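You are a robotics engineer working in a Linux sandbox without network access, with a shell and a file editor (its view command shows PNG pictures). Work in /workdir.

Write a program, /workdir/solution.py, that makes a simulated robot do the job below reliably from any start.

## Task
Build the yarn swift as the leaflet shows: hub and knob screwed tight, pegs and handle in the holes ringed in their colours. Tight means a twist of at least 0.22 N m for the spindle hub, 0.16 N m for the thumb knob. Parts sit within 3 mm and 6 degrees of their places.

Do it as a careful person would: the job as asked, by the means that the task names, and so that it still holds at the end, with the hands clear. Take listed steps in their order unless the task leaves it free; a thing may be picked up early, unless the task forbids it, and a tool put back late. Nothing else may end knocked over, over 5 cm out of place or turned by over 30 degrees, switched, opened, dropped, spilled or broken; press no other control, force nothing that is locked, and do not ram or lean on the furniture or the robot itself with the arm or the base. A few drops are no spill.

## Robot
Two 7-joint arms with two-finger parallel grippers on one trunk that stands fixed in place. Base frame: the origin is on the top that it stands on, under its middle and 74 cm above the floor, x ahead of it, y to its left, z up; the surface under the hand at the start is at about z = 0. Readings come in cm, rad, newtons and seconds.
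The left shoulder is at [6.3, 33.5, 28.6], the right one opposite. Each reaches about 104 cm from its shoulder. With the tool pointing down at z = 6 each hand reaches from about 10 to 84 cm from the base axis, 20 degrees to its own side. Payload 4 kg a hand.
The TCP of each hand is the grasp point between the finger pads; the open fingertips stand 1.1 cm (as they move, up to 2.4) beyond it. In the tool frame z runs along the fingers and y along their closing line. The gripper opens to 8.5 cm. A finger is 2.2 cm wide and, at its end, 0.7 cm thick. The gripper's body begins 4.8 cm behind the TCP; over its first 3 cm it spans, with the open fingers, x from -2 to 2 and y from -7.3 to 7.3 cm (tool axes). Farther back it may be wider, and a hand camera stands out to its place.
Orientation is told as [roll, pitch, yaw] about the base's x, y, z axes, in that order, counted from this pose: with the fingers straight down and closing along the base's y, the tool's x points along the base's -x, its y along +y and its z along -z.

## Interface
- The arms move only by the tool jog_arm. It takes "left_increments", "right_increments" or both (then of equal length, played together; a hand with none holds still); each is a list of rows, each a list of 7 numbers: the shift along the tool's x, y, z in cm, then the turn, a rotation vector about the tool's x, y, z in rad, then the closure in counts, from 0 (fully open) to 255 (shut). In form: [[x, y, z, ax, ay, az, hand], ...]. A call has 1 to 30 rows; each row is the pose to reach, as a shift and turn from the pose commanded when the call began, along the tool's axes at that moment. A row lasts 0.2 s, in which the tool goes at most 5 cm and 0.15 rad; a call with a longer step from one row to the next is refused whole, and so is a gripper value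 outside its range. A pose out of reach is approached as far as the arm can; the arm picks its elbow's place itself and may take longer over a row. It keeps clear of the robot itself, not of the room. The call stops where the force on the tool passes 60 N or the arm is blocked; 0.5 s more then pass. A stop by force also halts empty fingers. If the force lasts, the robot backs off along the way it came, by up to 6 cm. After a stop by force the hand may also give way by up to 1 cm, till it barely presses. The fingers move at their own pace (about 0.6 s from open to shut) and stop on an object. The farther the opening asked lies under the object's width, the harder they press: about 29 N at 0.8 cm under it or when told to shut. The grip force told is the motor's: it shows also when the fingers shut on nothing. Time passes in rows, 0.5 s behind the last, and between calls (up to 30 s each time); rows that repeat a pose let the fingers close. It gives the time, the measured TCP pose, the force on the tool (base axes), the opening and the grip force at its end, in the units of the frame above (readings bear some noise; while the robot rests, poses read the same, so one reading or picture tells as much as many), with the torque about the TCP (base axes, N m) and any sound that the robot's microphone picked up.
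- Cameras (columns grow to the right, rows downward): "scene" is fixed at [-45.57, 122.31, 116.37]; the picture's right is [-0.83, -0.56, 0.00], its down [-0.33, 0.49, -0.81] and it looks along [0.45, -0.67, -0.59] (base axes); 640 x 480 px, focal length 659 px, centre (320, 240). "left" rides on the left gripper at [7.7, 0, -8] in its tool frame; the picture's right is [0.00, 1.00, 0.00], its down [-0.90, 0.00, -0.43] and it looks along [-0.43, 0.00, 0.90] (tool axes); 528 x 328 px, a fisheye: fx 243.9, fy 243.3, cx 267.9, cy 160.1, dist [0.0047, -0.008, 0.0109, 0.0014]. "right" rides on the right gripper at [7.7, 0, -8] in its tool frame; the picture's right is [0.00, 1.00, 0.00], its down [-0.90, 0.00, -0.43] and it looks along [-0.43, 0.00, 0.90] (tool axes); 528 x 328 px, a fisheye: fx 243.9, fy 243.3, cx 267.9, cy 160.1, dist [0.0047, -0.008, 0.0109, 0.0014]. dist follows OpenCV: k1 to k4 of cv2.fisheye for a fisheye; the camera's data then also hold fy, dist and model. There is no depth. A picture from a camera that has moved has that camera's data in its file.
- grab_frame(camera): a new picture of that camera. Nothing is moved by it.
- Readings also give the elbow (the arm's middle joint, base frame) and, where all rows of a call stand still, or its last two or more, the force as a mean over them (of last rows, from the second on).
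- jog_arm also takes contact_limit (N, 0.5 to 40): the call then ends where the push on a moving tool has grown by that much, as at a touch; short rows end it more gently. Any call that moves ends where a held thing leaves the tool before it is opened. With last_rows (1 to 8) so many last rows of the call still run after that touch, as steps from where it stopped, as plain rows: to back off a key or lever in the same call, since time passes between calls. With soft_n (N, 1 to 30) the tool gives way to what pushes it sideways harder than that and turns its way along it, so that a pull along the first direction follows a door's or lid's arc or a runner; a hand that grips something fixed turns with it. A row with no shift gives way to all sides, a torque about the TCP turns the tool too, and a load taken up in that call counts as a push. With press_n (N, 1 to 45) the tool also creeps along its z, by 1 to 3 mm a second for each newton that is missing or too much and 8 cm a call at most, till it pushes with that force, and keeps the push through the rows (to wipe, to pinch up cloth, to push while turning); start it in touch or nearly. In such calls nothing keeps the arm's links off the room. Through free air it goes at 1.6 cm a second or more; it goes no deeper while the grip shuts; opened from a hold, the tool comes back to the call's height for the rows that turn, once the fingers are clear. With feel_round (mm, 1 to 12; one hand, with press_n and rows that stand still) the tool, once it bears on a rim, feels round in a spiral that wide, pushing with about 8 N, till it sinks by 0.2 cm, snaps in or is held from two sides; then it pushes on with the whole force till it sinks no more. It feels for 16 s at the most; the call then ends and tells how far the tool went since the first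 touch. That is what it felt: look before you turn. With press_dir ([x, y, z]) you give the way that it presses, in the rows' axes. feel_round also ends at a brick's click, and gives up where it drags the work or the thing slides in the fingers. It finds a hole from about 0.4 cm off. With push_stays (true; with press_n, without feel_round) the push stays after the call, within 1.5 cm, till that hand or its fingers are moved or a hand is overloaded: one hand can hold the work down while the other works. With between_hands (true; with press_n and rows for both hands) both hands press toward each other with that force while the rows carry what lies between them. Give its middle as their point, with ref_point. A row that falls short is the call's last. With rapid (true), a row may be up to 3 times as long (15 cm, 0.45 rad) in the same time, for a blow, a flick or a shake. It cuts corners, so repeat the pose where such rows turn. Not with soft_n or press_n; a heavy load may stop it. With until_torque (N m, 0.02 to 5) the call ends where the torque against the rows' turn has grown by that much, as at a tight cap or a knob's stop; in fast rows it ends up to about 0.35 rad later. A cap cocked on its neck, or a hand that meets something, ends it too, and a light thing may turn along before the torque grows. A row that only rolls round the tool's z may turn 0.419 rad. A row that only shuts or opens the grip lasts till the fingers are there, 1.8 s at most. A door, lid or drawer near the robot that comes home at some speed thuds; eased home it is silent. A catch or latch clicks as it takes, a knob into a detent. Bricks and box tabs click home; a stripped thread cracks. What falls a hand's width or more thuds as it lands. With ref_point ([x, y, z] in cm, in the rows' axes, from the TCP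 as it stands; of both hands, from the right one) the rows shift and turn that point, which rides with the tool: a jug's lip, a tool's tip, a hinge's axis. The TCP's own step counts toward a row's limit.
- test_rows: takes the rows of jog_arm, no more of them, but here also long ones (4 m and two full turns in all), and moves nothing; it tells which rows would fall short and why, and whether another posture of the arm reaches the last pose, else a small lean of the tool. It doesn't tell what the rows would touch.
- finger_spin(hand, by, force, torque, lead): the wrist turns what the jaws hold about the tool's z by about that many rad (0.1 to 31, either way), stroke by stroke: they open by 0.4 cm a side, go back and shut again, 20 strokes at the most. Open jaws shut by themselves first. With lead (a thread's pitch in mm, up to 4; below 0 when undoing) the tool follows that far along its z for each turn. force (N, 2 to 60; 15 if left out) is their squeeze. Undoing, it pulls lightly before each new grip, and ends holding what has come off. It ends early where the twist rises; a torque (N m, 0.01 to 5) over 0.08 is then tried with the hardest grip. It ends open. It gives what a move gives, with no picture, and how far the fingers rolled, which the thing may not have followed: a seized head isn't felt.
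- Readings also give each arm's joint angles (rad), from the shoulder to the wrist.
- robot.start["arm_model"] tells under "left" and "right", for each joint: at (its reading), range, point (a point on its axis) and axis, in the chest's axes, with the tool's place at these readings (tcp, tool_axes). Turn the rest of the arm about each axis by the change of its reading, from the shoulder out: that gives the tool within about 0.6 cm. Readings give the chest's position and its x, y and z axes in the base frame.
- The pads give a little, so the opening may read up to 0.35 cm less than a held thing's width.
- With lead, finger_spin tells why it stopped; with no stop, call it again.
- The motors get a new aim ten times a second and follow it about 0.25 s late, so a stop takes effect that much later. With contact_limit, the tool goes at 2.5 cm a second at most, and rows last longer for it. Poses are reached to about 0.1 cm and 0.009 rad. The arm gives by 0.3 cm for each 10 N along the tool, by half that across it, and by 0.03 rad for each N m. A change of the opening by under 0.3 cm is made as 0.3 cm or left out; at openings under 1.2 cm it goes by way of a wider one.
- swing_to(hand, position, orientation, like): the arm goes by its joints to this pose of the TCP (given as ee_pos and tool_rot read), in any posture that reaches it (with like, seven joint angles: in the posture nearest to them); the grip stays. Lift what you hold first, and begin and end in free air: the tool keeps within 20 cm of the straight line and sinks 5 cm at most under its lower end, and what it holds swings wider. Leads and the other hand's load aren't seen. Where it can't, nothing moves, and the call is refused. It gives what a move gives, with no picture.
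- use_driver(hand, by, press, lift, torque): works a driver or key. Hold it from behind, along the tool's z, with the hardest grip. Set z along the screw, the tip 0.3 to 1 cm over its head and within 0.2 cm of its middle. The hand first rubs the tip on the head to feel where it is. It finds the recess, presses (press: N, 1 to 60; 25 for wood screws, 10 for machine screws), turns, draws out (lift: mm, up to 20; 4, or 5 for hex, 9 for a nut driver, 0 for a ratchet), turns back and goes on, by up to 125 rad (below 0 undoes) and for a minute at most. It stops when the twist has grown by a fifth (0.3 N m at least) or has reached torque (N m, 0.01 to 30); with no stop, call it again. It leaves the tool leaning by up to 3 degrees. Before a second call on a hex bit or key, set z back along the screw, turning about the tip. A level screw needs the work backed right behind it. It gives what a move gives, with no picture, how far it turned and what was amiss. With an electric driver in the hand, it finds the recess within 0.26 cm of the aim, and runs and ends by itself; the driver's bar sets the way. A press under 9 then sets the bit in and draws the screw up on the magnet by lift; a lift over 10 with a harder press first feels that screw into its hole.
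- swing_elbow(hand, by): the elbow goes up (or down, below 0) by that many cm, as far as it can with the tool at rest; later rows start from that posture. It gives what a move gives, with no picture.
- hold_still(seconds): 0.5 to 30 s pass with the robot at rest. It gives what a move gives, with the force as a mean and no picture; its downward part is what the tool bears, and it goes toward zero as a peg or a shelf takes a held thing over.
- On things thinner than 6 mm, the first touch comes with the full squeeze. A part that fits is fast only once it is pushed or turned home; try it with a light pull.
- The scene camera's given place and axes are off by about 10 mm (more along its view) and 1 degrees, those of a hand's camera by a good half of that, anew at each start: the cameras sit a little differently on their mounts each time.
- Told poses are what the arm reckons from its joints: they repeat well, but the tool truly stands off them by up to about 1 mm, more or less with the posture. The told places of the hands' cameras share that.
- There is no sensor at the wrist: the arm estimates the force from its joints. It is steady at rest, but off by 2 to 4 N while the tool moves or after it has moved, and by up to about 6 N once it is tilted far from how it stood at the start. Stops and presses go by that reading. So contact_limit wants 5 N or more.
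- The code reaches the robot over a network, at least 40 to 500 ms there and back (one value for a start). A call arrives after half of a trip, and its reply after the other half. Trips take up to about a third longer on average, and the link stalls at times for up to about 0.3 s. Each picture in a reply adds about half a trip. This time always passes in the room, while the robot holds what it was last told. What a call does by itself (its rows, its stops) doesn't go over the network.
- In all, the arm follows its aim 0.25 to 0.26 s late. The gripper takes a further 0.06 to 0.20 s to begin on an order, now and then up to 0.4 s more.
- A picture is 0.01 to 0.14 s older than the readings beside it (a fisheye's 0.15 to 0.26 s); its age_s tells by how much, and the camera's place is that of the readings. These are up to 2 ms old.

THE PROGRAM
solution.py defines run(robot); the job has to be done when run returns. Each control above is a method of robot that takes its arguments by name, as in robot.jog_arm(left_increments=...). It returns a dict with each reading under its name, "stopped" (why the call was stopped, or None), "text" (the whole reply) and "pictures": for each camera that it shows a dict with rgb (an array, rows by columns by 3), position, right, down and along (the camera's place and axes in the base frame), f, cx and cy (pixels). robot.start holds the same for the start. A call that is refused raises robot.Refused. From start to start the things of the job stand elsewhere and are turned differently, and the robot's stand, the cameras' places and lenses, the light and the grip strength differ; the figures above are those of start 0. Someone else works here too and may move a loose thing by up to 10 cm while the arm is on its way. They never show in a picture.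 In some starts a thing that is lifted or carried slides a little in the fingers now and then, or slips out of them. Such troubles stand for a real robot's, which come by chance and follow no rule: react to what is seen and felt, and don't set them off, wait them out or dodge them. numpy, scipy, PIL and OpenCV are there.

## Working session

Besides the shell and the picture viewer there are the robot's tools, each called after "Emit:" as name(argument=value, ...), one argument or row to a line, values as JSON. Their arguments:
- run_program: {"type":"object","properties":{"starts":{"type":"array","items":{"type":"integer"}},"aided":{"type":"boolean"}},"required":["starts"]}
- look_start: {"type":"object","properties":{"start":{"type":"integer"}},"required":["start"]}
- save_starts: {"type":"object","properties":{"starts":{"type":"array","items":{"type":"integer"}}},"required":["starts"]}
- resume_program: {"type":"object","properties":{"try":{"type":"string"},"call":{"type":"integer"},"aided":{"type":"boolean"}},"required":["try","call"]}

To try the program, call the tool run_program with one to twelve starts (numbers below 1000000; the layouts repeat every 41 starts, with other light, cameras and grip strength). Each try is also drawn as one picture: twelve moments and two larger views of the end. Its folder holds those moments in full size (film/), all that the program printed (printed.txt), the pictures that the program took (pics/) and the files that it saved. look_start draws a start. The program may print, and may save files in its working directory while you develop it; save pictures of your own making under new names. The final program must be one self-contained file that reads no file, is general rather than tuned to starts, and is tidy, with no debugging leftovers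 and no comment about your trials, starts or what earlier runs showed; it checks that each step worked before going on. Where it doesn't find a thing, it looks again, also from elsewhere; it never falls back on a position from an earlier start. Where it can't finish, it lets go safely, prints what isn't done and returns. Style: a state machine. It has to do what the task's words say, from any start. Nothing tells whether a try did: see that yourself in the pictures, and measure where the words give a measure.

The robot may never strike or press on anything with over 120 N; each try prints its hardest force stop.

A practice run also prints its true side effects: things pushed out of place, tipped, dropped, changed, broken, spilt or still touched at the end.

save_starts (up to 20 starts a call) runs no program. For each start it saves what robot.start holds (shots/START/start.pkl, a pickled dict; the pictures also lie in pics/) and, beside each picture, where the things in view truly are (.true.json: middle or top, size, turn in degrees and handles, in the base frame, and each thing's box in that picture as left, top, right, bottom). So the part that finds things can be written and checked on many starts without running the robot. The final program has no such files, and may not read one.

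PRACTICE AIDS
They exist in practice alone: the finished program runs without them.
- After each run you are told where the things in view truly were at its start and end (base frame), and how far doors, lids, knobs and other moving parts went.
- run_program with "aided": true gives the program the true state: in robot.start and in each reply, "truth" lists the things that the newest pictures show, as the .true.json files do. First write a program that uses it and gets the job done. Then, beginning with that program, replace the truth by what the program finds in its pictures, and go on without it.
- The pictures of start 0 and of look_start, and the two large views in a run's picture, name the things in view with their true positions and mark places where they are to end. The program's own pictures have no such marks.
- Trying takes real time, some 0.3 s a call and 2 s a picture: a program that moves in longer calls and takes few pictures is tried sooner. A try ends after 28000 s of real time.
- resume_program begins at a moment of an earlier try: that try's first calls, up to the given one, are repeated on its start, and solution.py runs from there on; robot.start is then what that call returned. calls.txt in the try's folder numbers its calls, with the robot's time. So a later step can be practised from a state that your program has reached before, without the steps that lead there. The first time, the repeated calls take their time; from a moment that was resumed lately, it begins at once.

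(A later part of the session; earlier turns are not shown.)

```bash
cd /workdir; cat src/f_plan.py
```

```text
# ---------------------------------------------------------------- the leaflet's steps

class Step(NamedTuple):
    part: str
    on: str  # the part by which its place is told
    place: np.ndarray
    entry: float = 0.0  # how far above its place it first meets the work
    thread: float = 0.0  # how far above its place it rests before it is screwed down
    tight: float = 0.0

    @property
    def has_tenon(self):
        return self.part in ("skein peg", "winding handle")

    @property
    def hover(self):
        """From how far above its place it is lined up: a tenon has to be seen clear of the painted ring of its colour."""
        return self.entry - self.thread + (4.5 if self.has_tenon else 2.5)


ARMS = ("upper arm", "lower arm")
HUB_TOP = FOOT_HEIGHT + HUB_HEIGHT
ARM_LEVEL = HUB_TOP + RING_HEIGHT
KNOB_LEVEL = ARM_LEVEL + ARM_HEIGHT + RING_HEIGHT
SPINDLE_TOP = FOOT_HEIGHT + SPINDLE_LENGTH

STEPS = [
    Step("studded foot bar", "site", np.eye(4)),
    Step("cross foot bar", "studded foot bar", flat_pose(0, 0, 0, np.pi / 2), STUD_TOP - FOOT_HEIGHT / 2),
    Step("spindle hub", "studded foot bar", flat_pose(0, 0, FOOT_HEIGHT), STUD_TOP - FOOT_HEIGHT, 0.7, 0.22),
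    Step("bearing ring", "studded foot bar", flat_pose(0, 0, HUB_TOP), SPINDLE_TOP - HUB_TOP),
    Step("lower arm", "studded foot bar", flat_pose(0, 0, ARM_LEVEL), SPINDLE_TOP - ARM_LEVEL),
    Step("upper arm", "lower arm", flat_pose(0, 0, 0, np.pi / 2), SPINDLE_TOP - ARM_LEVEL - ARM_HEIGHT / 2),
    Step("bearing ring", "studded foot bar", flat_pose(0, 0, KNOB_LEVEL - RING_HEIGHT), SPINDLE_TOP - KNOB_LEVEL + RING_HEIGHT),
    Step("thumb knob", "studded foot bar", flat_pose(0, 0, KNOB_LEVEL), SPINDLE_TOP - KNOB_LEVEL, 0.85, 0.16),
    *[Step("skein peg", arm, flat_pose(side * PEG_HOLE, 0, ARM_HEIGHT - TENON), TENON)
      for arm in ARMS[::-1] for side in (1, -1)],
    Step("winding handle", "upper arm", flat_pose(HANDLE_HOLE, 0, ARM_HEIGHT - TENON), TENON),
]

# The half sizes that the four bars cover, seen from above in the site's axes, in the order in which they are built.
FOOTPRINTS = {"studded foot bar": (13, 1.8), "cross foot bar": (1.8, 13), "lower arm": (20, 1.5), "upper arm": (1.5, 20)}
# How many of these bars are built while a thing still has to be kept clear of them; four for all others.
BARS_BEFORE = {"studded foot bar": 0, "cross foot bar": 1, "spindle hub": 2, "lower arm": 2, "peg block": 2, "upper arm": 3}


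# ---------------------------------------------------------------- grasps

# Each part's width between the pads, and the levels on the standing part between which the pads hold it.
GRIPS = {"studded foot bar": (3.6, 0.5, 2.7), "cross foot bar": (3.6, 0.5, 2.7), "lower arm": (3.0, 0.35, 2.2),
         "upper arm": (3.0, 0.35, 2.2), "spindle hub": (3.58, 1.3, 3.0), "bearing ring": (3.1, 0.1, 0.8),
         "thumb knob": (3.4, 0.3, 1.9), "skein peg": (1.35, 3.6, 7.0), "winding handle": (2.2, 2.7, 4.7)}
LYING_GRIPS = {"spindle hub": (1.7, 1.4), "bearing ring": (0.4, 0.6), "thumb knob": (1.2, 0.9), "skein peg": (5.0, 1.0),
               "winding handle": (3.7, 1.0)}
# The costs of holding a bar so far from its middle, and of leaning the hand by so many degrees over a lying part.
BAR_OFFSETS = {3.5: 0.0, 5.0: 0.7, -3.5: 1.0, 7.0: 3.0, -6.0: 3.0}
BAR_ENDS = {11.0: 2.0, -11.0: 2.0, 14.5: 2.5, -14.5: 2.5, 18.0: 3.0, -18.0: 3.0}
LYING_LEANS = {-45: 0.8, -35: 0.3, -28: 1.5, -15: 0.5, 0: 0.0, 15: 0.5, 45: 0.3, 55: 0.0}
LOOK_HEIGHT, TIPPING = 7.0, deg(50)


class Grasp(NamedTuple):
    tool: np.ndarray
    width: float
    cost: float


class Move(NamedTuple):
    """A part, who takes it and how, and where it is to go."""
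    part: Part
    hand: Hand
    hold: np.ndarray  # the part's pose in the tool frame
    width: float
    opening: float
    goal: np.ndarray = None
    lifted: bool = True


def pad_pose(centre, yaw, lean, width, lowest, band):
    """The tool pose whose pads reach down to the lowest level and, within the band of levels, are centred on the point."""
    x, z = np.meshgrid(np.linspace(-1.1, 1.1, 23), fingertip(width) - np.linspace(0, 3.0, 31))
    T = tool_pose((0, 0, 0), yaw, lean)
    pad = apply(T, np.c_[x.ravel(), 0 * x.ravel(), z.ravel()])
    lift = lowest - pad[:, 2].min()
    middle = pad[(band[0] <= pad[:, 2] + lift) & (pad[:, 2] + lift <= band[1])].mean(0)
    return shifted(T, (centre[0] - middle[0], centre[1] - middle[1], lift))


def grasps(part, lifted=True):
    """The ways to take hold of the part as it lies; a bar that isn't to be lifted may be held far from its middle."""
    level = Part(part.name, resting(part.shape, levelled(part), 0, 0))
    offsets = BAR_OFFSETS if lifted else {x: cost for x, cost in (BAR_OFFSETS | BAR_ENDS).items() if abs(x) < part.shape.size[0] / 2 - 1.5}
    return [grasp._replace(tool=part.pose @ inverse(level.pose) @ grasp.tool) for grasp in level_grasps(level, offsets)]


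def level_grasps(part, offsets):
    """The grasps of a part that rests on the table; a bar that has to be tipped over is held by its upper edges only."""
    width, low, high = GRIPS[part.name]
    origin, axis = part.pose[:3, 3], part.pose[:3, 2]
    if part.shape.is_turned and abs(axis[2]) < 0.7:
        along, depth = LYING_GRIPS[part.name]
        centre = origin + along * axis
        return [Grasp(pad_pose(centre, azimuth(axis) + flip, deg(lean), width, max(0.12, centre[2] - depth), centre[2] + np.array([-0.2, 0.2])),
                      width, cost) for flip in (0, np.pi) for lean, cost in LYING_LEANS.items()]
    if not part.shape.is_turned:
        if not part.upright:
            width = width if abs(axis[2]) > 0.7 else part.shape.boxes[0, 1, 2]
            high = apply(part.pose, part.shape.solids[0].corners)[:, 2].max()
            low = high - 1.1
        ways = [(part.middle + heading(part.yaw + flip) * offset, part.yaw + flip, lean, cost + (lean / 22) ** 2)
                for flip in (0, np.pi) for offset, cost in offsets.items() for lean in (0, -15, 15, -30, 30)]
    else:
        yaws = deg(np.arange(0, 360, 15))
        leans = (0, -15, 15, -28, 28, -40, 40) if axis[2] > 0 else (-45, 45, -35, 55)
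        ways = [(origin, yaw, lean, (lean / 20) ** 2 * (axis[2] > 0)) for yaw in yaws for lean in leans]
    return [Grasp(pad_pose(centre, yaw, deg(lean), width, low, (low, high)), width, cost) for centre, yaw, lean, cost in ways]


def righted(T, angle=0.0):
    """The rotation of T after the least turn that leaves its z axis at that angle from the vertical."""
    axis = np.cross(T[:3, 2], UP)
    return turn(axis / max(norm(axis), 1e-9) * (np.arctan2(norm(axis), T[2, 2]) - angle)) @ T[:3, :3]


def is_tipped(part, T):
    """Whether the pose has a bar on one of its long edges, about to fall over."""
    return not part.shape.is_turned and 0.5 < abs(T[2, 1]) < 0.87


def box_gap(boxes, T, points, limit):
    """The least distance, up to the limit, from the boxes at pose T to the points (x, y, z and a margin of their own)."""
    local = (points[:, :3] - T[:3, 3]) @ T[:3, :3]
    near = ((local > boxes[:, 0].min(0) - limit - 1) & (local < boxes[:, 1].max(0) + limit + 1)).all(1)
    outside = np.maximum(np.maximum(boxes[:, None, 0] - local[near], local[near] - boxes[:, None, 1]), 0)
    return (norm(outside) - points[near, 3]).min(initial=limit)


def box_corners(boxes, T):
    picks = np.array(list(itertools.product((0, 1), repeat=3)))
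    return apply(T, boxes[:, picks, np.arange(3)].reshape(-1, 3))


def crowding(gap):
    return 6 * max(0.0, 1 - gap) ** 2 if gap > 0.12 else np.inf


def ease(hand, points):
    """A rough cost of working straight down at the points."""
    radius = norm(points[..., :2] - hand.base[:2])
    return np.where((24 < radius) & (radius < 69), np.maximum(0, np.maximum((33 - radius) / 5, (radius - 57) / 6)) ** 2, np.inf)


def rim(part):
    """A few points round the part, seen from above, and last of all its middle."""
    hull = cv2.convexHull(apply(part.pose, part.shape.corners)[:, :2].astype(np.float32))[:, 0]
    hull = np.vstack([hull, hull[:1]])
    length = np.r_[0, np.cumsum(norm(np.diff(hull, axis=0)))]
    marks = np.linspace(0, length[-1], int(length[-1] / 2) + 5)
    return np.vstack([np.c_[np.interp(marks, length, hull[:, 0]), np.interp(marks, length, hull[:, 1])], part.middle[:2]])


def room_left(name, points, bars):
    """By how much a thing's rim, in the site's axes, keeps clear enough of those bars to be fetched; below 0 it doesn't."""
    room = np.full(points.shape[:-2], np.inf)
    for bar in bars:
        gaps = norm(np.maximum(np.abs(points) - FOOTPRINTS[bar], 0))
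        room = np.minimum(room, gaps.min(-1) - 2.5)
        if bar in ARMS and name in GRIPS:
            room = np.minimum(room, gaps[..., -1] - (8.5 if name == "upper arm" else 7.0))
    return room


def bars_before(name):
    return list(FOOTPRINTS)[:BARS_BEFORE.get(name, 4)]


# ---------------------------------------------------------------- the scene and plans in it

class Scene:
    """What is known of the table and the things on it."""

    def __init__(self, hands):
        self.hands = hands
        self.table, self.site = None, None
        self.leaflet, self.block = Part("leaflet"), Part("peg block")
        self.fixtures = [self.leaflet, Part("trunk", np.eye(4))] + [Part("arm base", pose(hand.base)) for hand in hands]
        self.loose, self.built, self.todo = [Part(step.part) for step in STEPS], [], list(STEPS)

    @property
    def things(self):
        return [part for part in [*self.fixtures, self.block, *self.loose, *self.built] if part.pose is not None]

    def part(self, name):
        return next(part for part in self.built + self.loose if part.name == name)

    def place(self, step):
        return (self.site if step.on == "site" else self.part(step.on).pose) @ step.place

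    def lift(self, part, step):
        """How far the part stands above the step's place; infinite unless it is upright and right over it."""
        place = self.place(step)
        off = part.pose[:3, 3] - place[:3, 3]
        in_line = part.shape.is_turned or abs(wrap(part.yaw - azimuth(place[:, 0]), np.pi)) < deg(5)
        return off[2] if in_line and part.upright and norm(off[:2]) < 1.0 and off[2] > -1.0 else np.inf

    def on_table(self, points, margin=0.0):
        return (np.abs((points[..., :2] - self.table[:2, 3]) @ self.table[:2, :2]) < TABLE_HALF - margin).all(-1)

    def obstacles(self, *without):
        clouds = [(part.cloud, 0.7 * (part in self.fixtures)) for part in self.things if part not in without]
        return np.vstack([np.c_[cloud, np.full(len(cloud), margin)] for cloud, margin in clouds])

    def gap(self, boxes, T, obstacles, limit=2.0):
        """The room round the boxes at pose T: to the obstacles, the wall and whatever stands beside the table."""
        corners = apply(inverse(self.table), box_corners(boxes, T))
        beside = np.maximum(TABLE_HALF[1] + 14 - np.abs(corners[:, 1]), corners[:, 2] - 28)
        return min(box_gap(boxes, T, obstacles, limit), TABLE_HALF[0] - 2 - corners[:, 0].max(), beside.min())

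    def shaft_gap(self, tool, opening, obstacles):
        """The room that the gripper has on its way straight down to the pose."""
        boxes = gripper_boxes(opening)
        return min(self.gap(boxes, shifted(tool, UP * lift), obstacles) for lift in (0.4, 2.5, 5.0, 8.0))

    def grip_room(self, part, grasp, obstacles):
        """The cost and the opening with which the fingers best get round the part."""
        boxes = gripper_boxes(grasp.width)
        own = np.c_[part.cloud, np.zeros(len(part.cloud))]
        if box_corners(boxes[[1, 2, 3, 5, 6, 7, 8, 9, 10, 11]], grasp.tool)[:, 2].min() < 0.1 or box_gap(boxes[8:], grasp.tool, own, 1) < 0.1:
            return np.inf, 0
        best = (np.inf, 0)
        for spare, cost in ((1.8, 0), (1.0, 0.8), (0.45, 3.0)):
            if cost < best[0]:
                best = min(best, (cost + crowding(self.shaft_gap(grasp.tool, grasp.width + spare, obstacles)), grasp.width + spare))
        return best

    def drop_room(self, move, obstacles):
        """The cost of the gripper's closeness to other things where it lets go."""
        tool, boxes = move.goal @ inverse(move.hold), gripper_boxes(move.width)
        lowest = box_corners(boxes, tool)[:, 2].min()
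        if lowest < -0.9 or box_corners(boxes[8:], tool)[:, 2].min() < 0.1:
            return np.inf
        return crowding(self.shaft_gap(tool, move.width + 0.8, obstacles)) + max(0, -3 * lowest)

    def goal_costs(self, move, goals):
        """The move once for each goal (cost, pose) that the hand can bring the part to, with its cost."""
        for cost, goal in goals:
            tool = goal @ inverse(move.hold)
            cost += move.hand.strain(tool) if abs(tool[2, 1]) < 0.25 or is_tipped(move.part, goal) else np.inf
            if cost < np.inf:
                yield cost + max(0, tool[2, 2] + 0.7) * 3, move._replace(goal=goal)

    def moves(self, part, goals, busy, straight, lifted):
        """The ways to bring the part to one of the goals, the cheapest first; busy is the hand that is at work."""
        obstacles, queue, order, rooms, given = self.obstacles(part), [], itertools.count(), {}, []

        def push(cost, *entry):
            if cost < np.inf:
                heapq.heappush(queue, (cost, next(order), *entry))

        for index, grasp in enumerate(grasps(part, lifted)):
            hold = inverse(grasp.tool) @ part.pose
            for hand in self.hands if not straight or hold[2, 2] < -0.995 else ():
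                strain = max(hand.strain(grasp.tool), hand.strain(shifted(grasp.tool, UP * LOOK_HEIGHT)))
                travel = 0.15 * abs(hand.coordinates(grasp.tool)[3] - hand.here[3]) + 0.5 * (hand is not busy)
                push(grasp.cost + strain + travel, "grip", (index, hand), Move(part, hand, hold, grasp.width, 0, lifted=lifted), grasp)
        while queue:
            cost, _, stage, key, move, grasp = heapq.heappop(queue)
            if stage == "grip":
                if key[0] not in rooms:
                    rooms[key[0]] = self.grip_room(part, grasp, obstacles)
                push(cost + rooms[key[0]][0], "goal", key, move._replace(opening=rooms[key[0]][1]), grasp)
            elif stage == "goal":
                twist = move.hand.coordinates(grasp.tool)[3]
                for extra, option in self.goal_costs(move, goals):
                    end_twist = move.hand.coordinates(option.goal @ inverse(move.hold))[3]
                    extra += 0.15 * abs(end_twist - twist) + 2 * straight * max(0, deg(225) - end_twist)
                    push(cost + extra, "drop", key, option, grasp)
            elif given.count(key) >= 2:
                continue
            elif stage == "drop":
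                push(cost + self.drop_room(move, obstacles), "ready", key, move, grasp)
            else:
                given.append(key)
                DEV["cost"] = cost  # dev
                yield move

    def seats(self, step, part):
        """The poses (cost, pose) in which the part counts as fitted."""
        place = shifted(self.place(step), UP * step.thread)
        if part.shape.is_turned:
            return [(0.0, pose(place[:3, 3], turn(UP * yaw) @ righted(part.pose))) for yaw in deg(np.arange(0, 360, 15))]
        seats = [place, place @ flat_pose(0, 0, 0, np.pi)]
        crank = np.array([HANDLE_HOLE, 0, 0])
        return [(min(3.0, *(ease(hand, apply(T, crank)) for hand in self.hands)) * (part.name == "upper arm"), T) for T in seats]

    def spots(self, part, lying=False):
        """Poses (cost, pose) on the table in which the part is out of the way and easy to take up again.

        A turned part is stood upright; if it stands on its head, or is to stay lying, it is laid on its side.
        A bar with the wrong side up is set on an edge, from which it can fall over towards the right one.
        """
        if not part.shape.is_turned:
            level = turn(-UP * part.yaw) @ levelled(part)
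            tipped = [turn([roll, 0, 0]) @ level for roll in (-TIPPING, TIPPING)]
            rotations = [level] if level[2, 2] > 0.7 else [R for R in tipped if R[2, 2] > level[2, 2]]
            yaws, spins = deg(np.arange(0, 180, 15)), (0, np.pi)
        else:
            if part.pose[2, 2] < -0.7:
                rotations = [part.pose[:3, :3] @ turn(heading(a) * np.pi / 2) for a in deg(np.arange(0, 360, 45))]
            else:
                rotations = [righted(part.pose, np.pi / 2 * lying)]
            yaws, spins = [0.0], deg(np.arange(0, 360, 30))
        model = Part(part.name, resting(part.shape, rotations[0], 0, 0))
        points = rim(model)
        if part.shape.is_turned:
            points = np.vstack([[heading(a)[:2] * norm(points).max() for a in deg(np.arange(0, 360, 45))], (0, 0)])
        x, y, yaw = (a.ravel() for a in np.meshgrid(np.arange(6, 66, 2.0), np.arange(-60, 61, 2.0), yaws))
        c, s = np.cos(yaw)[:, None], np.sin(yaw)[:, None]
        world = np.dstack([x[:, None] + c * points[:, 0] - s * points[:, 1], y[:, None] + s * points[:, 0] + c * points[:, 1]])
        free = self.distances(world, part).min(1)
        room = room_left(part.name, (world - self.site[:2, 3]) @ self.site[:2, :2], bars_before(part.name))
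        eases = np.array([ease(hand, world[:, -1]) for hand in self.hands])
        cost = (norm(world[:, -1] - part.middle[:2]) / 25 + (np.maximum(0, 7 - free) / 3) ** 2 + np.maximum(0, 2 - room) / 2
                + eases.min(0) + np.minimum(eases.max(0), 4) / 4)
        cost[(free < 2.5) | (room < 0.3) | ~self.on_table(world, 4).all(1)] = np.inf
        goals = []
        for _ in range(16 if lying else 8):
            k = cost.argmin()
            if cost[k] < np.inf:
                goals += [(cost[k], resting(part.shape, turn(UP * (yaw[k] + spin)) @ R, x[k], y[k])) for R in rotations for spin in spins]
                cost[np.hypot(x - x[k], y - y[k]) + 10 * np.abs(wrap(yaw - yaw[k], np.pi)) < 7] = np.inf
        obstacles = self.obstacles(part)
        goals = [(cost, T) for cost, T in goals if not part.has_lain(T)]
        return [(cost + 2 * self.taking_cost(Part(part.name, T), obstacles), T) for cost, T in goals] if lying else goals

    def slides(self, part):
        """Poses (cost, pose) to which a bar can be slid along the table, and in which there is room to grip its middle."""
        obstacles, goals = self.obstacles(part), []
        least = min(0.6, self.gap(part.shape.boxes, part.pose, obstacles) - 0.1)
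        for angle in part.yaw + deg(np.arange(0, 360, 45)):
            for way in np.arange(1.5, 14, 1.5):
                T = shifted(part.pose, heading(angle) * way)
                if self.gap(part.shape.boxes, T, obstacles) < least or not self.on_table(apply(T, part.shape.middle), 6):
                    break
                if way % 3 == 0 and not part.has_lain(T):
                    goals.append((way / 4 + self.taking_cost(Part(part.name, T), obstacles), T))
        return goals

    def taking_cost(self, part, obstacles):
        """The cost of the best grasp of the part; one that lies on its side needs a grasp with which it can be stood upright."""
        options = [(grasp.cost + min(max(hand.strain(shifted(grasp.tool, UP * lift)) for lift in (0, LOOK_HEIGHT)) for hand in self.hands), grasp)
                   for grasp in grasps(part) if not part.shape.is_turned or grasp.tool[:3, 2] @ part.pose[:3, 2] < -0.55]
        best = np.inf
        for cost, grasp in sorted(options, key=lambda option: option[0]):
            if cost < min(best, 3.5):
                best = min(best, cost + self.grip_room(part, grasp, obstacles)[0])
        return best

    def distances(self, points, without):
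        """How far each point lies from the nearest thing, seen from above."""
        def cells(points):
            return tuple(np.moveaxis(np.clip(2 * points[..., :2] + 200, 0, 399).astype(int), -1, 0))

        free = np.ones((400, 400), np.uint8)
        free[cells(self.obstacles(without))] = 0
        return cv2.distanceTransform(free, cv2.DIST_L2, 5)[cells(points)] / 2

    def best_site(self):
        """Where to build: in easy reach of both hands, with room for the arms and little to clear away."""
        bar = self.part("studded foot bar")
        grid = np.meshgrid(np.arange(20, 47, 1.5), np.arange(-27, 28, 1.5), deg(np.arange(0, 180, 10)))
        x, y, yaw = (np.r_[own, values.ravel()] for own, values in zip((*bar.pose[:2, 3], bar.yaw), grid))
        centre, along, across = np.c_[x, y], np.c_[np.cos(yaw), np.sin(yaw)], np.c_[-np.sin(yaw), np.cos(yaw)]
        cost = np.r_[0 if bar.upright else np.inf, np.full(len(x) - 1, 1.5)] + sum(np.minimum(ease(hand, centre), 8) for hand in self.hands)
        holes = [centre + side * PEG_HOLE * way for side in (-1, 1) for way in (along, across)]
        peg_hands = [hand for hand in self.hands if ease(hand, self.block.middle) < np.inf] or self.hands
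        cost += sum(np.minimum(np.min([ease(hand, hole) for hand in peg_hands], 0), 8) for hole in holes) / 2
        cost += sum(30 * ~self.on_table(centre + side * 15 * way) for side in (-1, 1) for way in (along, across))
        rings = []
        for part in self.things:
            away = rim(part)[None] - centre[:, None]
            local = np.dstack([np.sum(away * along[:, None], 2), np.sum(away * across[:, None], 2)])
            room = room_left(part.name, local, bars_before(part.name))
            if part.name == "bearing ring":
                rings.append(room)
                room = room_left(part.name, local, bars_before("spindle hub"))
            if part in self.loose and part.name != "skein peg":
                cost += (room < 0) * (3 + part.shape.size[0] / 10) + 0.1 * np.clip(2 - room, 0, 2)
            else:
                cost += 10 * np.maximum(0, -room)
                cost += (part is not self.block) * np.maximum(0, 22 - norm(away).min(1)) ** 2 / 8
        cost += 3 * (np.max(rings, 0) < 0)
        k = cost.argmin()
        note("site", x[k], y[k], np.degrees(yaw[k]), "cost", cost[k], "stays" * int(k == 0))  # dev
        return flat_pose(x[k], y[k], 0, yaw[k]), k == 0

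    def room_of(self, part, bars):
        return room_left(part.name, (rim(part) - self.site[:2, 3]) @ self.site[:2, :2], bars)

    @property
    def arms(self):
        return [part for part in self.built if part.name in ARMS]

    @property
    def askew(self):
        """How far the arms are turned from their places over the foot bars."""
        return wrap(self.arms[0].yaw - self.built[0].yaw, np.pi)

    def about_spindle(self, angle):
        return self.site @ flat_pose(0, 0, 0, angle) @ inverse(self.site)

    def can_turn_arms(self, angle):
        obstacles = self.obstacles(*self.built)
        return all(self.gap(self.arms[0].shape.boxes, self.about_spindle(a + quarter) @ self.arms[0].pose, obstacles) > 0.5
                   for a in np.linspace(0, angle, 12) for quarter in (0, np.pi / 2))

    def freeing_turn(self, part):
        """A turn of the arms that leaves the part midway between two of them; None if there is none, or no use in it."""
        away = (part.middle - self.site[:3, 3])[:2]
        if not self.arms or norm(away) > 30:
            return None
        angle = wrap(azimuth(away) - self.arms[0].yaw - np.pi / 4, np.pi / 2)
        return next((a for a in (angle, angle - np.sign(angle) * np.pi / 2) if abs(angle) > deg(8) and self.can_turn_arms(a)), None)

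    def blockers(self, step):
        """The loose parts that have to be cleared away before the step."""
        return [part for part in self.loose if step.part in bars_before(part.name) and part.pose is not None and part.hole is None
                and self.room_of(part, [step.part]) < -0.7]

    def can_slide(self, move):
        """Whether the gripper has room on the straight way from the part to its goal."""
        obstacles = self.obstacles(move.part, *self.built * (move.part in self.built))
        way = densify([T @ inverse(move.hold) for T in (move.part.pose, move.goal)], 1.5)
        return all(self.gap(gripper_boxes(move.width), T, obstacles) > 0.1 for T in way)

    def route(self, hand, start, end, opening, load=None, hold=None):
        """Tool poses that lead from start to end (the hand's coordinates) over and round everything; None if none do."""
        obstacles, boxes = self.obstacles(load), gripper_boxes(opening)

        def is_free(coordinates, margin=1.5):
            T = hand.place_of(coordinates)
            bodies = [(boxes, T)] + ([(load.shape.boxes, T @ hold)] if load else [])
            return all(box_corners(*body)[:, 2].min() > margin and self.gap(*body, obstacles) > margin for body in bodies)

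        def at(coordinates, height):
            return np.r_[coordinates[:2], max(coordinates[2], height), coordinates[3:]]

        def clear_above(coordinates):
            return next((c for c in (at(coordinates, coordinates[2] + lift) for lift in (*range(8), *range(8, 26, 2))) if is_free(c, 1.9)), coordinates)

        def is_good(way):
            strains = (hand.strain(hand.place_of(c)) for c in way[::2])
            return all(strain < np.inf for strain in itertools.dropwhile(np.isinf, strains)) and all(map(is_free, way[1::2]))

        if load:
            way = np.array([clear_above(c) for c in between([start, end])])
            apart = np.abs(np.subtract.outer(*[np.arange(len(way))] * 2))
            way[:, 2] = (way[:, 2] - 1.5 * apart).max(1)
            if is_good(way) and all(map(is_free, way[2:-1:2])):
                return [hand.place_of(c) for c in [*way, end]]
        first, last = clear_above(start), clear_above(end)
        options = []
        for height in (0, 10, 14, 18, 22, 27, 32, 38):
            options.append((height, [at(first, height), at(last, height)]))
            for share, radius in itertools.product((0.5, 0.1, 0.9), (40, 32, 50)):
                via = [np.array([start[0] + share * (end[0] - start[0]), radius, height, twist, 0, 0]) for twist in (start[3], end[3])]
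                options.append((height + 12, [at(first, min(height, first[2] + 5)), *via, at(last, min(height, last[2] + 5))]))
        for _, keys in sorted(options, key=lambda option: option[0]):
            way = between(keys)
            if is_good(way):
                return [hand.place_of(c) for c in [*way, end]]
        return None


def between(keys):
    """Hand coordinates that lead evenly from one key to the next, about a row apart."""
    way = [keys[0]]
    for a, b in zip(keys, keys[1:]):
        change = b - a
        shift = norm(np.array([change[0] * max(a[1], b[1]), change[1], change[2]]))
        angle = norm(np.array([change[0] + change[3], change[4], change[5]]))
        count = int(max(shift / (0.9 * ROW_SHIFT), angle / (0.9 * ROW_TURN))) + 1
        way += [a + change * k / count for k in range(1, count + 1)]
    return way
```

```bash
cd /workdir; cat src/g_watch.py
```

```text
# ---------------------------------------------------------------- keeping the scene up to date

BARS = (*ARMS, "studded foot bar", "cross foot bar")
SEARCH_ORDER = (*ARMS, "peg block", *BARS[2:], "spindle hub", "thumb knob", "winding handle", "bearing ring", "skein peg")
NUDGED = (0.3, 0.3, 0, 0, 0, 0.05)
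IN_HAND = (0.15, 0.1, 0.15, 0.003, 0.03, 0.003)
SLID_IN_HAND = (1.0, 0.1, 1.0, 0.01, 0.3, 0.01)


class Lookout:
    """Brings the scene in line with the pictures."""

    def __init__(self, scene):
        self.scene = scene
        self.block_holes = BLOCK_HOLES[:4]

    @property
    def lost(self):
        scene = self.scene
        pegs_due = [part for part in scene.loose if part.name == "skein peg" and part.last_seen is None]
        parts = [part for part in [scene.block, *scene.loose] if part.pose is None and (scene.block.pose is not None or part not in pegs_due)]
        return sorted(parts, key=lambda part: SEARCH_ORDER.index(part.name))

    @property
    def bars(self):
        return [part for part in self.scene.things if part.name in BARS]

    def is_plausible(self, part):
        return self.scene.on_table(part.middle, -1) and all(
            norm(other.cloud - part.middle).min() > (0.5 if part.has_fallen else 1.15) for other in self.scene.things if other is not part)

    def survey(self, views):
        """Find the table, the leaflet and the parts, correcting the cameras roughly on the way."""
        scene = self.scene
        for part in [scene.leaflet, scene.block, *scene.loose]:
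            part.pose = part.last_seen = part.hole = None
        for hand in scene.hands:
            hand.table_tint = table_tint([view for view in views if view.hand is hand])
        for view in views:
            view.label()
        self.find_room(views)
        arms = [scene.part(name) for name in ARMS]
        for arm in arms:
            find(arm, views, scene.things, self.is_plausible, 0.3, stances(arm.shape)[:1])
        calibrate(self.bars, views, scene.things, (1.5, 0.8, 0.4))
        for arm in arms:
            arm.pose = None
        self.seek(views, 0.6, [part for part in self.lost if not part.shape.is_turned])
        calibrate(self.bars, views, scene.things, (0.6, 0.3))
        self.find_room(views)
        self.seek(views, 0.65)

    def find_room(self, views):
        self.scene.table = find_table(views)
        self.scene.leaflet.pose = find_leaflet(views, azimuth(self.scene.table[:, 0]))

    def seek(self, views, least, parts=None):
        """Search the views for what is lost."""
        for part in parts or self.lost:
            if part is self.scene.block:
                self.find_block(views, least)
            elif not part.has_fallen:
                find(part, views, self.scene.things, self.is_plausible, least)
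                note("find", part.name, part.pose is not None and part.middle, truth(part))  # dev
            elif not self.find_in_place(part, views):
                self.find_fallen(part, views, least)

    def find_fallen(self, part, views, least):
        """Search for a part that may lie any way up: on the table, else on something low, else on the swift's arms."""
        scene, best = self.scene, (least, None)
        for height in (0, 2.4, ARM_LEVEL + ARM_HEIGHT)[:2 + (len(scene.built) > 4)] if len(views) > 1 else ():
            rests = [shifted(stance, UP * height) for stance in stances(part.shape)]
            part.pose = None
            score = find(part, views, scene.things, self.is_plausible, best[0] + 0.04 * (height > 0), rests, ASKEW if height else ON_TABLE)
            note("find fallen", part.name, height, score, part.pose is not None and part.middle, truth(part))  # dev
            best = max(best, (score, part.pose), key=lambda entry: entry[0])
            if best[0] > 0.82:
                break
        part.pose = best[1]
        if part.pose is not None:
            settle(part, views, scene.things)
            note("   settled", part.middle, part.pose[2, :3], truth(part))  # dev

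    def find_in_place(self, part, views):
        """Look for a part that was lost near its place in the swift."""
        scene, step = self.scene, self.scene.todo[0]
        if part.name == step.part and step.entry and norm((part.last_seen - scene.place(step)[:3, 3])[:2]) < 4:
            if self.height_over(part, step, views, 0.68) is None:
                part.pose = None
        return part.pose is not None

    def find_block(self, views, least):
        """Find the peg block, and the holes in which its pegs stand."""
        scene, block = self.scene, self.scene.block
        pegs = [part for part in scene.loose if part.name == "skein peg" and part.pose is None and part.last_seen is None]
        block.shape = filled_block(self.block_holes)
        score = find(block, views, scene.things, self.is_plausible, least)
        block.shape = SHAPES["peg block"]
        note("find block", score, block.pose is not None and block.middle, truth(block))  # dev
        if block.pose is not None:
            places = {x: block.pose @ flat_pose(x, 0, BLOCK_HEIGHT - TENON) for x in BLOCK_HOLES}
            holes = sorted(places, key=lambda x: -likeness(Part("skein peg", places[x]), views, scene.things)[0])
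            for peg, x in zip(pegs, holes):
                peg.pose, peg.hole = places[x], x

    def lose(self, part):
        """Mark the part as lost; the peg block and the pegs in it are lost together."""
        if part is self.scene.block or part.hole is not None:
            pegs = [peg for peg in self.scene.loose if peg.hole is not None]
            part, self.block_holes = self.scene.block, [peg.hole for peg in pegs]
            for peg in pegs:
                peg.pose, peg.hole = None, None
        part.lose()

    def confirm(self, part, view):
        """Refine the part's pose from a close view; says whether it is there."""
        before, others = part.pose, self.scene.things
        spread = (0.5, 0.5, 0, 0, 0, 0.02 if part.name != "thumb knob" and part.shape.is_turned and part.upright else 0.2)
        matched = fit(part, [view], others, spread, (1.0, 0.4, 0.15))
        score, sight = likeness(part, [view], others)
        note("confirm", part.name, "matched", matched, "like", score, "sight", sight, "moved", part.pose[:2, 3] - before[:2, 3], truth(part))  # dev
        if matched < 0.45 or score < 0.6:
            part.pose = before
        return part.pose is not before

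    def notice_changes(self, view, busy):
        """Follow the loose things near the camera, and mark those as lost whose places are bare."""
        scene = self.scene
        for part in [scene.block, *scene.loose]:
            if part is busy or part.pose is None or part.hole is not None or norm(part.cloud[::10] - view.eye).min() > 35:
                continue
            score, sight = likeness(part, [view], scene.things)
            if sight > 0.3 and score < 0.3:
                note("gone?", part.name, score, sight, truth(part))  # dev
                self.lose(part)
            elif sight > 0.3 and part is not scene.block:
                before = part.pose
                if fit(part, [view], scene.things, NUDGED, (0.8, 0.3)) < 0.5:
                    part.pose = before

    def riders(self, arm):
        return [part for part in self.scene.built if part.name == arm or part.shape.is_turned and part.step.on == arm]

    def set_swift(self, poses):
        for part, T in zip(self.scene.built, poses):
            part.pose = T
        self.scene.site = poses[0]

    def move_swift(self, parts, motion):
        self.set_swift([motion @ part.pose if part in parts else part.pose for part in self.scene.built])

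    def track_swift(self, views):
        """Refine the pose of what is built, whose arms may have turned; says whether it is there."""
        scene, built = self.scene, self.scene.built
        if not built:
            return True
        lower, upper = self.riders("lower arm"), self.riders("upper arm")
        before = [part.pose for part in built]
        best = (0.0, before)
        for reaches, slack in (((0.5, 0.2, 0.1), 1), ((2.5, 1.0, 0.4, 0.15), 5)):
            self.set_swift(before)
            if lower and slack > 1:
                self.best_turn(lower + upper, views)
            axis = built[0].pose
            groups = [(built, axis, (0.3 * slack, 0.3 * slack, 0, 0, 0, 0.03 * slack)), (lower + upper, axis, (0, 0, 0, 0, 0, 0.1)),
                      (lower, axis, (0.02, 0.02, 0, 0, 0, 0.01)), (upper, axis, (0.02, 0.02, 0, 0, 0, 0.01))]
            matched = fit_groups(built, views, scene.things, [group for group in groups if group[0]], reaches)
            scores, sights = np.array([likeness(part, views, scene.things) for part in built if part.name in BARS]).T
            score = np.average(scores, weights=sights ** 2)
            note("   swift matched", matched, "like", score, truth(*[p for p in built if p.name in BARS and p.name[0] != "c"]))  # dev
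            if (score > 0.55 or matched > 0.85) and matched > max(0.45, best[0] + 0.05):
                best = (matched, [part.pose for part in built])
            if best[0] > 0.7:
                break
        self.set_swift(best[1])
        return best[0] > 0

    def best_turn(self, parts, views):
        """Turn the parts about the spindle to where the pictures show the arms."""
        axis, scores = self.scene.built[0].pose, []
        notch = axis @ flat_pose(0, 0, 0, deg(6)) @ inverse(axis)
        self.move_swift(parts, np.linalg.matrix_power(inverse(notch), 15))
        for k in range(-14, 16):
            self.move_swift(parts, notch)
            scores.append(sum(likeness(part, views, self.scene.things)[0] for part in parts if part.name in BARS) - 0.015 * abs(k))
        self.move_swift(parts, np.linalg.matrix_power(inverse(notch), 29 - int(np.argmax(scores))))

    def find_swift(self, views):
        """Search for what is built by its uppermost bar."""
        scene = self.scene
        bar = [part for part in scene.built if part.name in BARS][-1]
        model, others = Part(bar.name), [part for part in scene.things if part not in scene.built]
        find(model, views, others, lambda part: norm(part.middle - bar.middle) < 25, 0.45, [pose(UP * bar.pose[2, 3])])
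        if model.pose is None:
            return False
        flip = np.pi * (abs(wrap(model.yaw - bar.yaw)) > np.pi / 2)
        shift = model.pose @ flat_pose(0, 0, 0, flip) @ inverse(bar.pose)
        self.move_swift(scene.built, shift)
        found = self.track_swift(views)
        if not found:
            self.move_swift(scene.built, inverse(shift))
        return found

    def find_crank(self, views):
        """Reverse the upper arm if the pictures show its red ring at the other end, or none at this one."""
        arm, evidence = self.scene.part("upper arm"), 0.0
        ring = np.array([heading(angle) * 0.9 + (0, 0, ARM_HEIGHT) for angle in deg(np.arange(0, 360, 30))])
        for view, end in itertools.product(views, (1, -1)):
            points = apply(arm.pose, ring + (end * HANDLE_HOLE, 0, 0))
            labels = view.labels_at(view.project(points)[None])[0]
            distance = norm(points - view.eye)
            first_met = cast(view.eye, (points - view.eye) / distance[:, None], [part.body for part in self.scene.things])[0]
            in_sight = (labels != HIDDEN) & (first_met > distance - 0.3) & (distance < 25)
            evidence += end * np.sum((labels[in_sight] == RED) - 0.3)
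            trace("      crank end", end, in_sight.sum(), (labels[in_sight] == RED).sum(), distance.mean())  # dev
        note("   crank", evidence)  # dev
        if evidence < -1.5:
            arm.pose = arm.pose @ flat_pose(0, 0, 0, np.pi)

    def measure_hold(self, hand, view):
        """Refine how the load sits between the fingers, where it may have slid or turned; says whether it is seen there."""
        part, others = hand.load, self.scene.things
        pad, before = hand.pose @ pose((0, 0, fingertip(hand.opening) - 1.0)), part.pose
        matched = fit(part, [view], others, IN_HAND, (0.4, 0.15, 0.1), pad)
        best = (matched + likeness(part, [view], others)[0], part.pose)
        first = best[0]  # dev
        if matched < 0.75:
            starts = []
            for pitch, x, z in itertools.product(deg(np.arange(-80, 81, 10)), (-0.8, 0, 0.8), (0, 0.8)):
                part.pose = pad @ motion([x, 0, z, 0, pitch, 0]) @ inverse(pad) @ before
                starts.append((likeness(part, [view], others)[0] - 0.1 * abs(pitch), part.pose))
            for _, part.pose in [best] + sorted(starts, key=lambda start: -start[0])[:4]:
                matched = fit(part, [view], others, SLID_IN_HAND, (1.0, 0.4, 0.15), pad)
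                best = max(best, (matched + likeness(part, [view], others)[0] - 0.1, part.pose), key=lambda entry: entry[0])
        part.pose = best[1]
        change = inverse(pad) @ part.pose @ inverse(before) @ pad  # dev
        note("   hold", first, best[0], "slid", change[:3, 3], np.degrees(rotvec(change)[1]), truth(part))  # dev
        hand.hold = inverse(hand.pose) @ part.pose
        return best[0] > 0.9

    def sag(self, step, view):
        """How far the step's hole lies below its level: a tenon that bears on the rim pushes its arm down."""
        scene, arm = self.scene, self.scene.part(step.on)
        before = arm.pose
        fit(arm, [view], scene.things, (0.1, 0.1, 0.05, 0.01, 0.1, 0.03), (1.0, 0.4, 0.15))
        sunk, arm.pose = scene.place(step)[2, 3], before
        return scene.place(step)[2, 3] - sunk

    def height_over(self, part, step, views, least=0.55):
        """How far the part sits above its place, on the upright line through it; None if it isn't seen there."""
        scene, starts = self.scene, []
        others = [other for other in scene.things if other is not part]
        place = scene.place(step)
        is_reversed = part.pose is not None and not part.shape.is_turned and part.pose[:3, 0] @ place[:3, 0] < 0
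        flips = deg([0, 15, 30]) if part.name == "thumb knob" else (np.pi * is_reversed,)
        for lift, flip in itertools.product(np.arange(0, step.entry + 0.3, 0.5), flips):
            part.pose = place @ flat_pose(0, 0, lift, flip)
            starts.append((likeness(part, views, others)[0] - 0.03 * lift, part.pose))
        part.pose = max(starts, key=lambda start: start[0])[1]
        spread = (0.03, 0.03, 0.5, 0.01, 0.01, 0.01 if part.shape.is_turned and part.name != "thumb knob" else 0.2)
        matched = fit(part, views, others, spread, (0.8, 0.3, 0.1), pose(part.pose[:3, 3]))
        score, sight = likeness(part, views, others)
        note("   sits", part.name, part.pose[:3, 3] - place[:3, 3], "matched", matched, "like", score, sight, truth(part))  # dev
        return part.pose[2, 3] - place[2, 3] if matched > least - 0.1 and score > least else None
```

```bash
cd /workdir; sed -n 1,330p src/h_build.py
```

```text
# ---------------------------------------------------------------- the state machine

State = enum.Enum("State", "SURVEY CALIBRATE CHOOSE_SITE PLAN PICK SLIDE CARRY SET_DOWN TIP_OVER INSERT SCREW CHECK "
                           "TURN_ARMS INSPECT UNTANGLE RECOVER SEARCH GIVE_UP DONE")

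SURVEY_POINT = np.array([36.0, 21.0, 44.0])
SWEEP = deg([90, 180, 270])
SEARCH_POINTS = [(36, 21), (36, -21), (38, 50), (38, -50), (20, 0), (48, 0), (5, 65), (5, -65)]
# Direction in degrees, radius and height about the arm's base, as for the left hand.
PARKING = [(60, 40, 34), (85, 40, 34), (60, 32, 36), (35, 30, 38), (110, 32, 36), (10, 28, 42), (-10, 27, 42), (-30, 27, 44)]
TROUBLES_PER_STEP, PATIENCE = 8, 2700.0  # so many mishaps at one step, and so many seconds in all
AT_THE_SWIFT = (State.INSERT, State.SCREW, State.CHECK, State.TURN_ARMS)
STROKE, SEATED = deg(235), 0.28
PALM = 4.87  # how far the palm lies behind the TCP
PALM_PRESS, PAD_PRESS = 0.75, 0.35  # how far the hand is sent on past a touch; the arm answers with about 23 N a cm


def is_pressed_by_palm(part):
    return part.name == "spindle hub"


class Builder:
    """Each state is a method that returns the next state; a Trouble leads to RECOVER."""

    def __init__(self, robot):
        self.robot, self.readings = robot, dict(robot.start)
        self.hands = [Hand(robot, side, self.readings) for side in ("left", "right")]
        self.scene = Scene(self.hands)
        self.lookout = Lookout(self.scene)
        DEV["scene"] = self.scene  # dev
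        self.todo = self.scene.todo
        self.hand, self.parked = None, set()
        self.move, self.fitting, self.wanted_askew = None, False, 0.0
        self.views = []
        self.calibrated, self.swift_lost = False, False
        self.put_off = set()
        self.troubles, self.shifts = 0, 0

    def run(self, state=State.SURVEY):
        while state is not State.DONE:
            note(state.name, self.todo[0].part if self.todo else "")  # dev
            try:
                state = getattr(self, state.name.lower())()
            except (Trouble, self.robot.Refused) as trouble:
                print(f"{state.name}: {trouble}")
                note("TROUBLE", state.name, trouble); DEV["troubles"] = DEV.get("troubles", 0) + 1  # dev
                self.swift_lost |= state in AT_THE_SWIFT
                self.troubles += 1
                state = State.DONE if state is State.GIVE_UP else State.RECOVER if self.troubles <= TROUBLES_PER_STEP else State.GIVE_UP
        print("Not done: " + ", ".join(step.part for step in self.todo) if self.todo else "The yarn swift is built.")

    # ------------------------------------------------------------ getting about

    def use(self, hand):
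        """Make this the hand at work, and park the other one out of its way."""
        for other in self.hands:
            if other is not hand and other not in self.parked:
                self.park(other)
        self.hand = hand
        self.parked.discard(hand)

    def park(self, hand):
        for direction, radius, height in PARKING:
            rest = np.array([hand.sign * deg(direction), radius, height, deg(115 if hand.here[3] < np.pi else 245), 0, 0])
            if self.scene.gap(gripper_boxes(FULL_OPENING), hand.place_of(rest), self.scene.obstacles(), 5) > 3 and self.travel(hand, rest):
                self.parked.add(hand)
                return
        raise Trouble(f"found no way to park the {hand.side} hand")

    def travel(self, hand, end):
        """Go to the hand coordinates by a free way; says whether there was one."""
        route = self.scene.route(hand, hand.here, end, hand.opening, hand.load, hand.hold)
        if route is None or not hand.reaches(route):
            return False
        hand.follow(route, *((3.0, 0.11) if hand.load else ()))
        hand.raise_elbow()
        return True

    def untangle(self):
        """Bring the arm back into its plain posture, with the tool held out in line with the forearm, where that moves it least."""
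        scene, hand = self.scene, max(self.hands, key=lambda hand: (hand.is_tangled, hand is self.hand))
        self.use(hand)
        side, obstacles = np.sign(np.pi - hand.here[3]), scene.obstacles()
        places = [np.array([hand.sign * direction, 52, 36, np.pi - side * np.pi / 2, 0, -side * deg(42)]) for direction in deg(np.arange(-60, 81, 20))]
        places.sort(key=lambda place: abs(place[0] - hand.here[0]))
        places = [place for place in places if scene.gap(gripper_boxes(hand.opening), hand.place_of(place), obstacles, 6) > 5][:3]
        if any(self.travel(hand, place) for place in places):
            places = [hand.here] * int(hand.is_tangled)
        else:
            hand.probe(shifted(hand.pose, UP * (32 - hand.pose[2, 3])), 15, 0.5)
        if hand.is_tangled and (hand.pose[2, 3] < 22 or not any(map(hand.swing, places)) or hand.is_tangled):
            raise Trouble(f"found no way to untangle the {hand.side} arm")
        return State.SEARCH

    def hover(self, hand, point, height, twist):
        """Go to look down from over the point, as far as the hand reaches it and higher where something is in the way."""
        direction, radius = hand.coordinates(flat_pose(*point[:2]))[:2]
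        obstacles = self.scene.obstacles()
        for lift, reach in itertools.product((0, 6, 12), (56, 48, 40)):
            end = np.array([direction, np.clip(radius, 31, reach), height + lift, twist, 0, 0])
            if self.scene.gap(gripper_boxes(hand.opening), hand.place_of(end), obstacles, 3) > 2.5:
                return self.travel(hand, end)
        return False

    def nearest_hand(self, point):
        return min(self.hands, key=lambda hand: abs(norm(point[:2] - hand.base[:2]) - 42) + 8 * (hand is not self.hand))

    def sweep(self, hand, twists=SWEEP):
        return twists if hand.here[3] < np.pi else twists[::-1]

    def observe(self, busy=None):
        """Take a picture with the hand at work, and follow the loose things in it."""
        view = self.hand.look()
        self.views = [view]
        self.lookout.notice_changes(view, busy)
        return view

    def track_swift(self):
        """Follow the swift in the last picture, or else in another one from higher up; says whether the last one did."""
        hand, lookout = self.hand, self.lookout
        if lookout.track_swift(self.views):
            return True
        hand.follow([shifted(hand.pose, UP * 9)])
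        self.observe(hand.load)
        if not lookout.track_swift(self.views) and not lookout.find_swift(self.views):
            self.swift_lost = True
            raise Trouble("the swift isn't where it stood")
        return False

    # ------------------------------------------------------------ the first look

    def survey(self):
        """Look over the whole table from high up, with both hands."""
        sweeps, self.views = {hand: self.sweep(hand) for hand in self.hands}, []
        for k in range(len(SWEEP)):
            paths = {}
            for hand, twists in sweeps.items():
                hand.closure = 220
                end = hand.coordinates(pose(SURVEY_POINT * (1, hand.sign, 1), TOOL_DOWN))
                end[3] = twists[k]
                risen = hand.here + (0, 0, np.clip(32 - hand.here[2], 0, 8), 0, 0, 0)
                paths[hand] = densify([hand.pose] + [hand.place_of(c) for c in between([risen, end])])
            follow(paths)
            self.views += [hand.look(labelled=False) for hand in self.hands]
        self.parked.clear()
        self.lookout.survey(self.views)
        if self.scene.leaflet.pose is None:
            print("The leaflet isn't seen.")
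        return State.CALIBRATE if self.lookout.bars else State.SEARCH

    def calibrate(self):
        """Look at a bar from close by and from all sides, which tells how each camera sits on its hand."""
        for hand in self.hands:
            self.use(hand)
            bar = min(self.lookout.bars, key=lambda bar: abs(norm(bar.middle - hand.base) - 40))
            for twist, height in zip(self.sweep(hand, deg([65, 140, 220, 295])), (9, 18, 9, 13)):
                if self.hover(hand, bar.middle, height, twist):
                    self.views.append(hand.look())
        matched = calibrate(self.lookout.bars, self.views, self.scene.things, (0.6, 0.3, 0.1))
        for hand in self.hands: note("mount", hand.side, hand.correction[:3, 3], np.degrees(rotvec(hand.correction)), matched)  # dev
        if matched < 0.5:
            self.views = []
            raise Trouble("the pictures of the bars don't agree")
        for part in self.scene.loose:
            if part.shape.is_turned and part.hole is None:
                part.pose = None
        self.lookout.seek(self.views, 0.65)
        self.calibrated = True
        return State.SEARCH

    def search(self):
        """Look for whatever is lost where it was last seen, and for what is needed now all over the table as well."""
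        lookout, scene = self.lookout, self.scene
        places = [part.last_seen for part in self.missing if part.last_seen is not None]
        places = [scene.site[:3, 3]] * self.swift_lost + places if scene.built else places
        for k, point in enumerate(map(np.array, places + SEARCH_POINTS)):
            if k >= len(places) and self.calibrated:
                self.put_off.update(lookout.lost)
            if not self.missing and not self.swift_lost:
                break
            self.look_round(point)
            self.swift_lost = self.swift_lost and not (lookout.track_swift(self.views) or lookout.find_swift(self.views))
            lookout.seek(self.views, 0.6 if k < len(places) else 0.68)
        if self.missing or self.swift_lost:
            self.troubles += 2
            raise Trouble("didn't find the " + ", the ".join([part.name for part in self.missing] + ["swift"] * self.swift_lost))
        return State.CALIBRATE if not self.calibrated else State.PLAN if scene.built else State.CHOOSE_SITE

    @property
    def missing(self):
        """The lost things, but for those that were looked for in vain and aren't needed yet."""
        due = self.todo[0].part if self.todo else None
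        at_hand = any(part.name == due and part.pose is not None for part in self.scene.loose)
        needed = [] if at_hand else [due] + ["peg block"] * (due == "skein peg")
        return [part for part in self.lookout.lost if part not in self.put_off or part.name in needed or not self.scene.built]

    def look_round(self, point):
        """Take pictures of the point from three sides."""
        hand, self.views = self.nearest_hand(point), []
        self.use(hand)
        hand.open(1.2)
        for twist in self.sweep(hand):
            if self.hover(hand, point, 22, twist):
                self.views.append(hand.look())

    def choose_site(self):
        scene = self.scene
        scene.site, stays = scene.best_site()
        if stays and not scene.blockers(self.todo[0]):
            self.build_in(scene.part("studded foot bar"))
        return State.PLAN

    # ------------------------------------------------------------ one part after the other

    def build_in(self, part):
        self.scene.loose.remove(part)
        self.scene.built.append(part)
        part.step = self.todo.pop(0)
        if part.step.entry:
            part.pose = flat_pose(*self.scene.place(part.step)[:3, 3], part.yaw)
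        self.troubles = self.shifts = 0
        note("BUILT", part.name)  # dev

    def is_on_thread(self, part):
        step = self.todo[0]
        return step.thread and part.name == step.part and self.scene.lift(part, step) < step.thread + 0.2

    def plan(self):
        """Choose the next move: clear the way, fit the next part, or first put it where it can be gripped for that."""
        scene = self.scene
        if any(hand.is_tangled for hand in self.hands):
            return State.UNTANGLE
        if self.missing or self.swift_lost:
            return State.SEARCH
        if not self.todo:
            return State.INSPECT
        if self.readings["time_s"] > PATIENCE:
            return State.GIVE_UP
        step = self.todo[0]
        parts = [part for part in scene.things if part in scene.loose and part.name == step.part]
        parts.sort(key=lambda part: scene.room_of(part, FOOTPRINTS))
        for part in parts if step.entry else ():
            if not step.thread and scene.lift(part, step) < SEATED:
                self.build_in(part)
                return State.PLAN
            self.fitting = True
            if self.is_on_thread(part):
                if self.choose(part, [(0.0, part.pose)], True, lifted=False):
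                    return State.PICK
                raise Trouble(f"found no way to the {part.name} on its thread")
        blockers = scene.blockers(step)
        if self.shifts < 6 and any(self.choose_spot(part) for part in blockers):
            return State.PICK
        if any(scene.room_of(part, [step.part]) < -2.3 and (part.cloud[:, 2].max() > scene.place(step)[2, 3]) for part in blockers):
            raise Trouble(f"can't clear the place of the {step.part}")
        self.fitting = True
        if any(self.choose(part, scene.seats(step, part), step.thread > 0) for part in parts):
            return State.PICK
        neighbours = [other for other in scene.things if other in scene.loose and other.name not in (step.part, "skein peg")
                      and is_near(other, parts[0])]
        parts[0].dead_ends.append(parts[0].pose)
        if self.shifts < 10 and any(self.choose_spot(part) for part in parts[:1] + neighbours):
            return State.PICK
        angle = scene.freeing_turn(parts[0])
        if self.shifts < 10 and angle is not None:
            self.wanted_askew = scene.askew + angle
            return State.TURN_ARMS
        parts[0].lose()
        raise Trouble(f"found no way to take the {step.part}")

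    def choose_spot(self, part):
        """Plan to put the part somewhere else on the table."""
        scene, self.fitting = self.scene, False
        if part.shape.is_turned:
            found = any(self.choose(part, scene.spots(part, lying)) for lying in (False, True)[:1 + (not part.upright)])
        else:
            found = self.choose(part, scene.spots(part)) or self.choose(part, scene.slides(part), lifted=False)
        self.shifts += found
        return found

    def choose(self, part, goals, straight=False, lifted=True):
        """Take the best move of the part to one of the goals for which the way is free and in reach."""
        scene = self.scene
        for move in itertools.islice(scene.moves(part, goals, self.hand, straight, lifted), 16):
            hand, grasp, place = move.hand, part.pose @ inverse(move.hold), move.goal @ inverse(move.hold)
            self.use(hand)
            approach = scene.route(hand, hand.here, hand.coordinates(shifted(grasp, UP * LOOK_HEIGHT)), move.opening)
            carry = approach and ([place] * scene.can_slide(move) if not lifted else scene.route(
                hand, hand.coordinates(grasp), hand.coordinates(shifted(place, UP * LOOK_HEIGHT)), move.width, part, move.hold))
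            note("   try", part.name, hand.side, DEV["cost"], "from", hand.coordinates(grasp), "to", hand.coordinates(place), "open", move.opening, bool(approach), bool(carry))  # dev
            if carry and hand.reaches([*approach, *[grasp] * 3, *carry, *[place] * 3]):
                self.move = move
                return True
        return False

    def take(self):
        """Go over the move's part, look at it closely and grip it; says False if it has to be planned anew."""
        part, hand, hold, width, opening = self.move[:5]
        scene = self.scene
        hand.open(opening)
        if not self.travel(hand, hand.coordinates(shifted(part.pose @ inverse(hold), UP * LOOK_HEIGHT))):
            raise Trouble(f"found no way to the {part.name}")
        before, view = part.pose, self.observe(part)
        if part in scene.built:
            if not self.track_swift():
                return False
        elif not self.lookout.confirm(part, view):
            self.lookout.lose(part)
            raise Trouble(f"the {part.name} isn't where it was")
        grasp = part.pose @ inverse(hold)
        if self.missing or norm(part.pose[:3, 3] - before[:3, 3]) > 1.5 or scene.shaft_gap(grasp, opening, scene.obstacles(part)) < 0.05:
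            self.troubles += 0.3
            return False
        hand.follow([shifted(grasp, UP * (LOOK_HEIGHT - 1))])
        short = hand.probe(grasp, 8, 0.5)
        if short > 0.3:
            if part in scene.loose:
                self.lookout.lose(part)
            raise Trouble(f"the fingers met something {short:.1f} cm above the {part.name}")
        note("   grasp off", hand.pose[:3, 3] - grasp[:3, 3])  # dev
        hand.grip(part, width)
        return True

    def pick(self):
        if not self.take():
            return State.PLAN
        hand = self.hand
        if self.is_on_thread(hand.load):
            self.regrip(hand.load.pose[2, 3])
```

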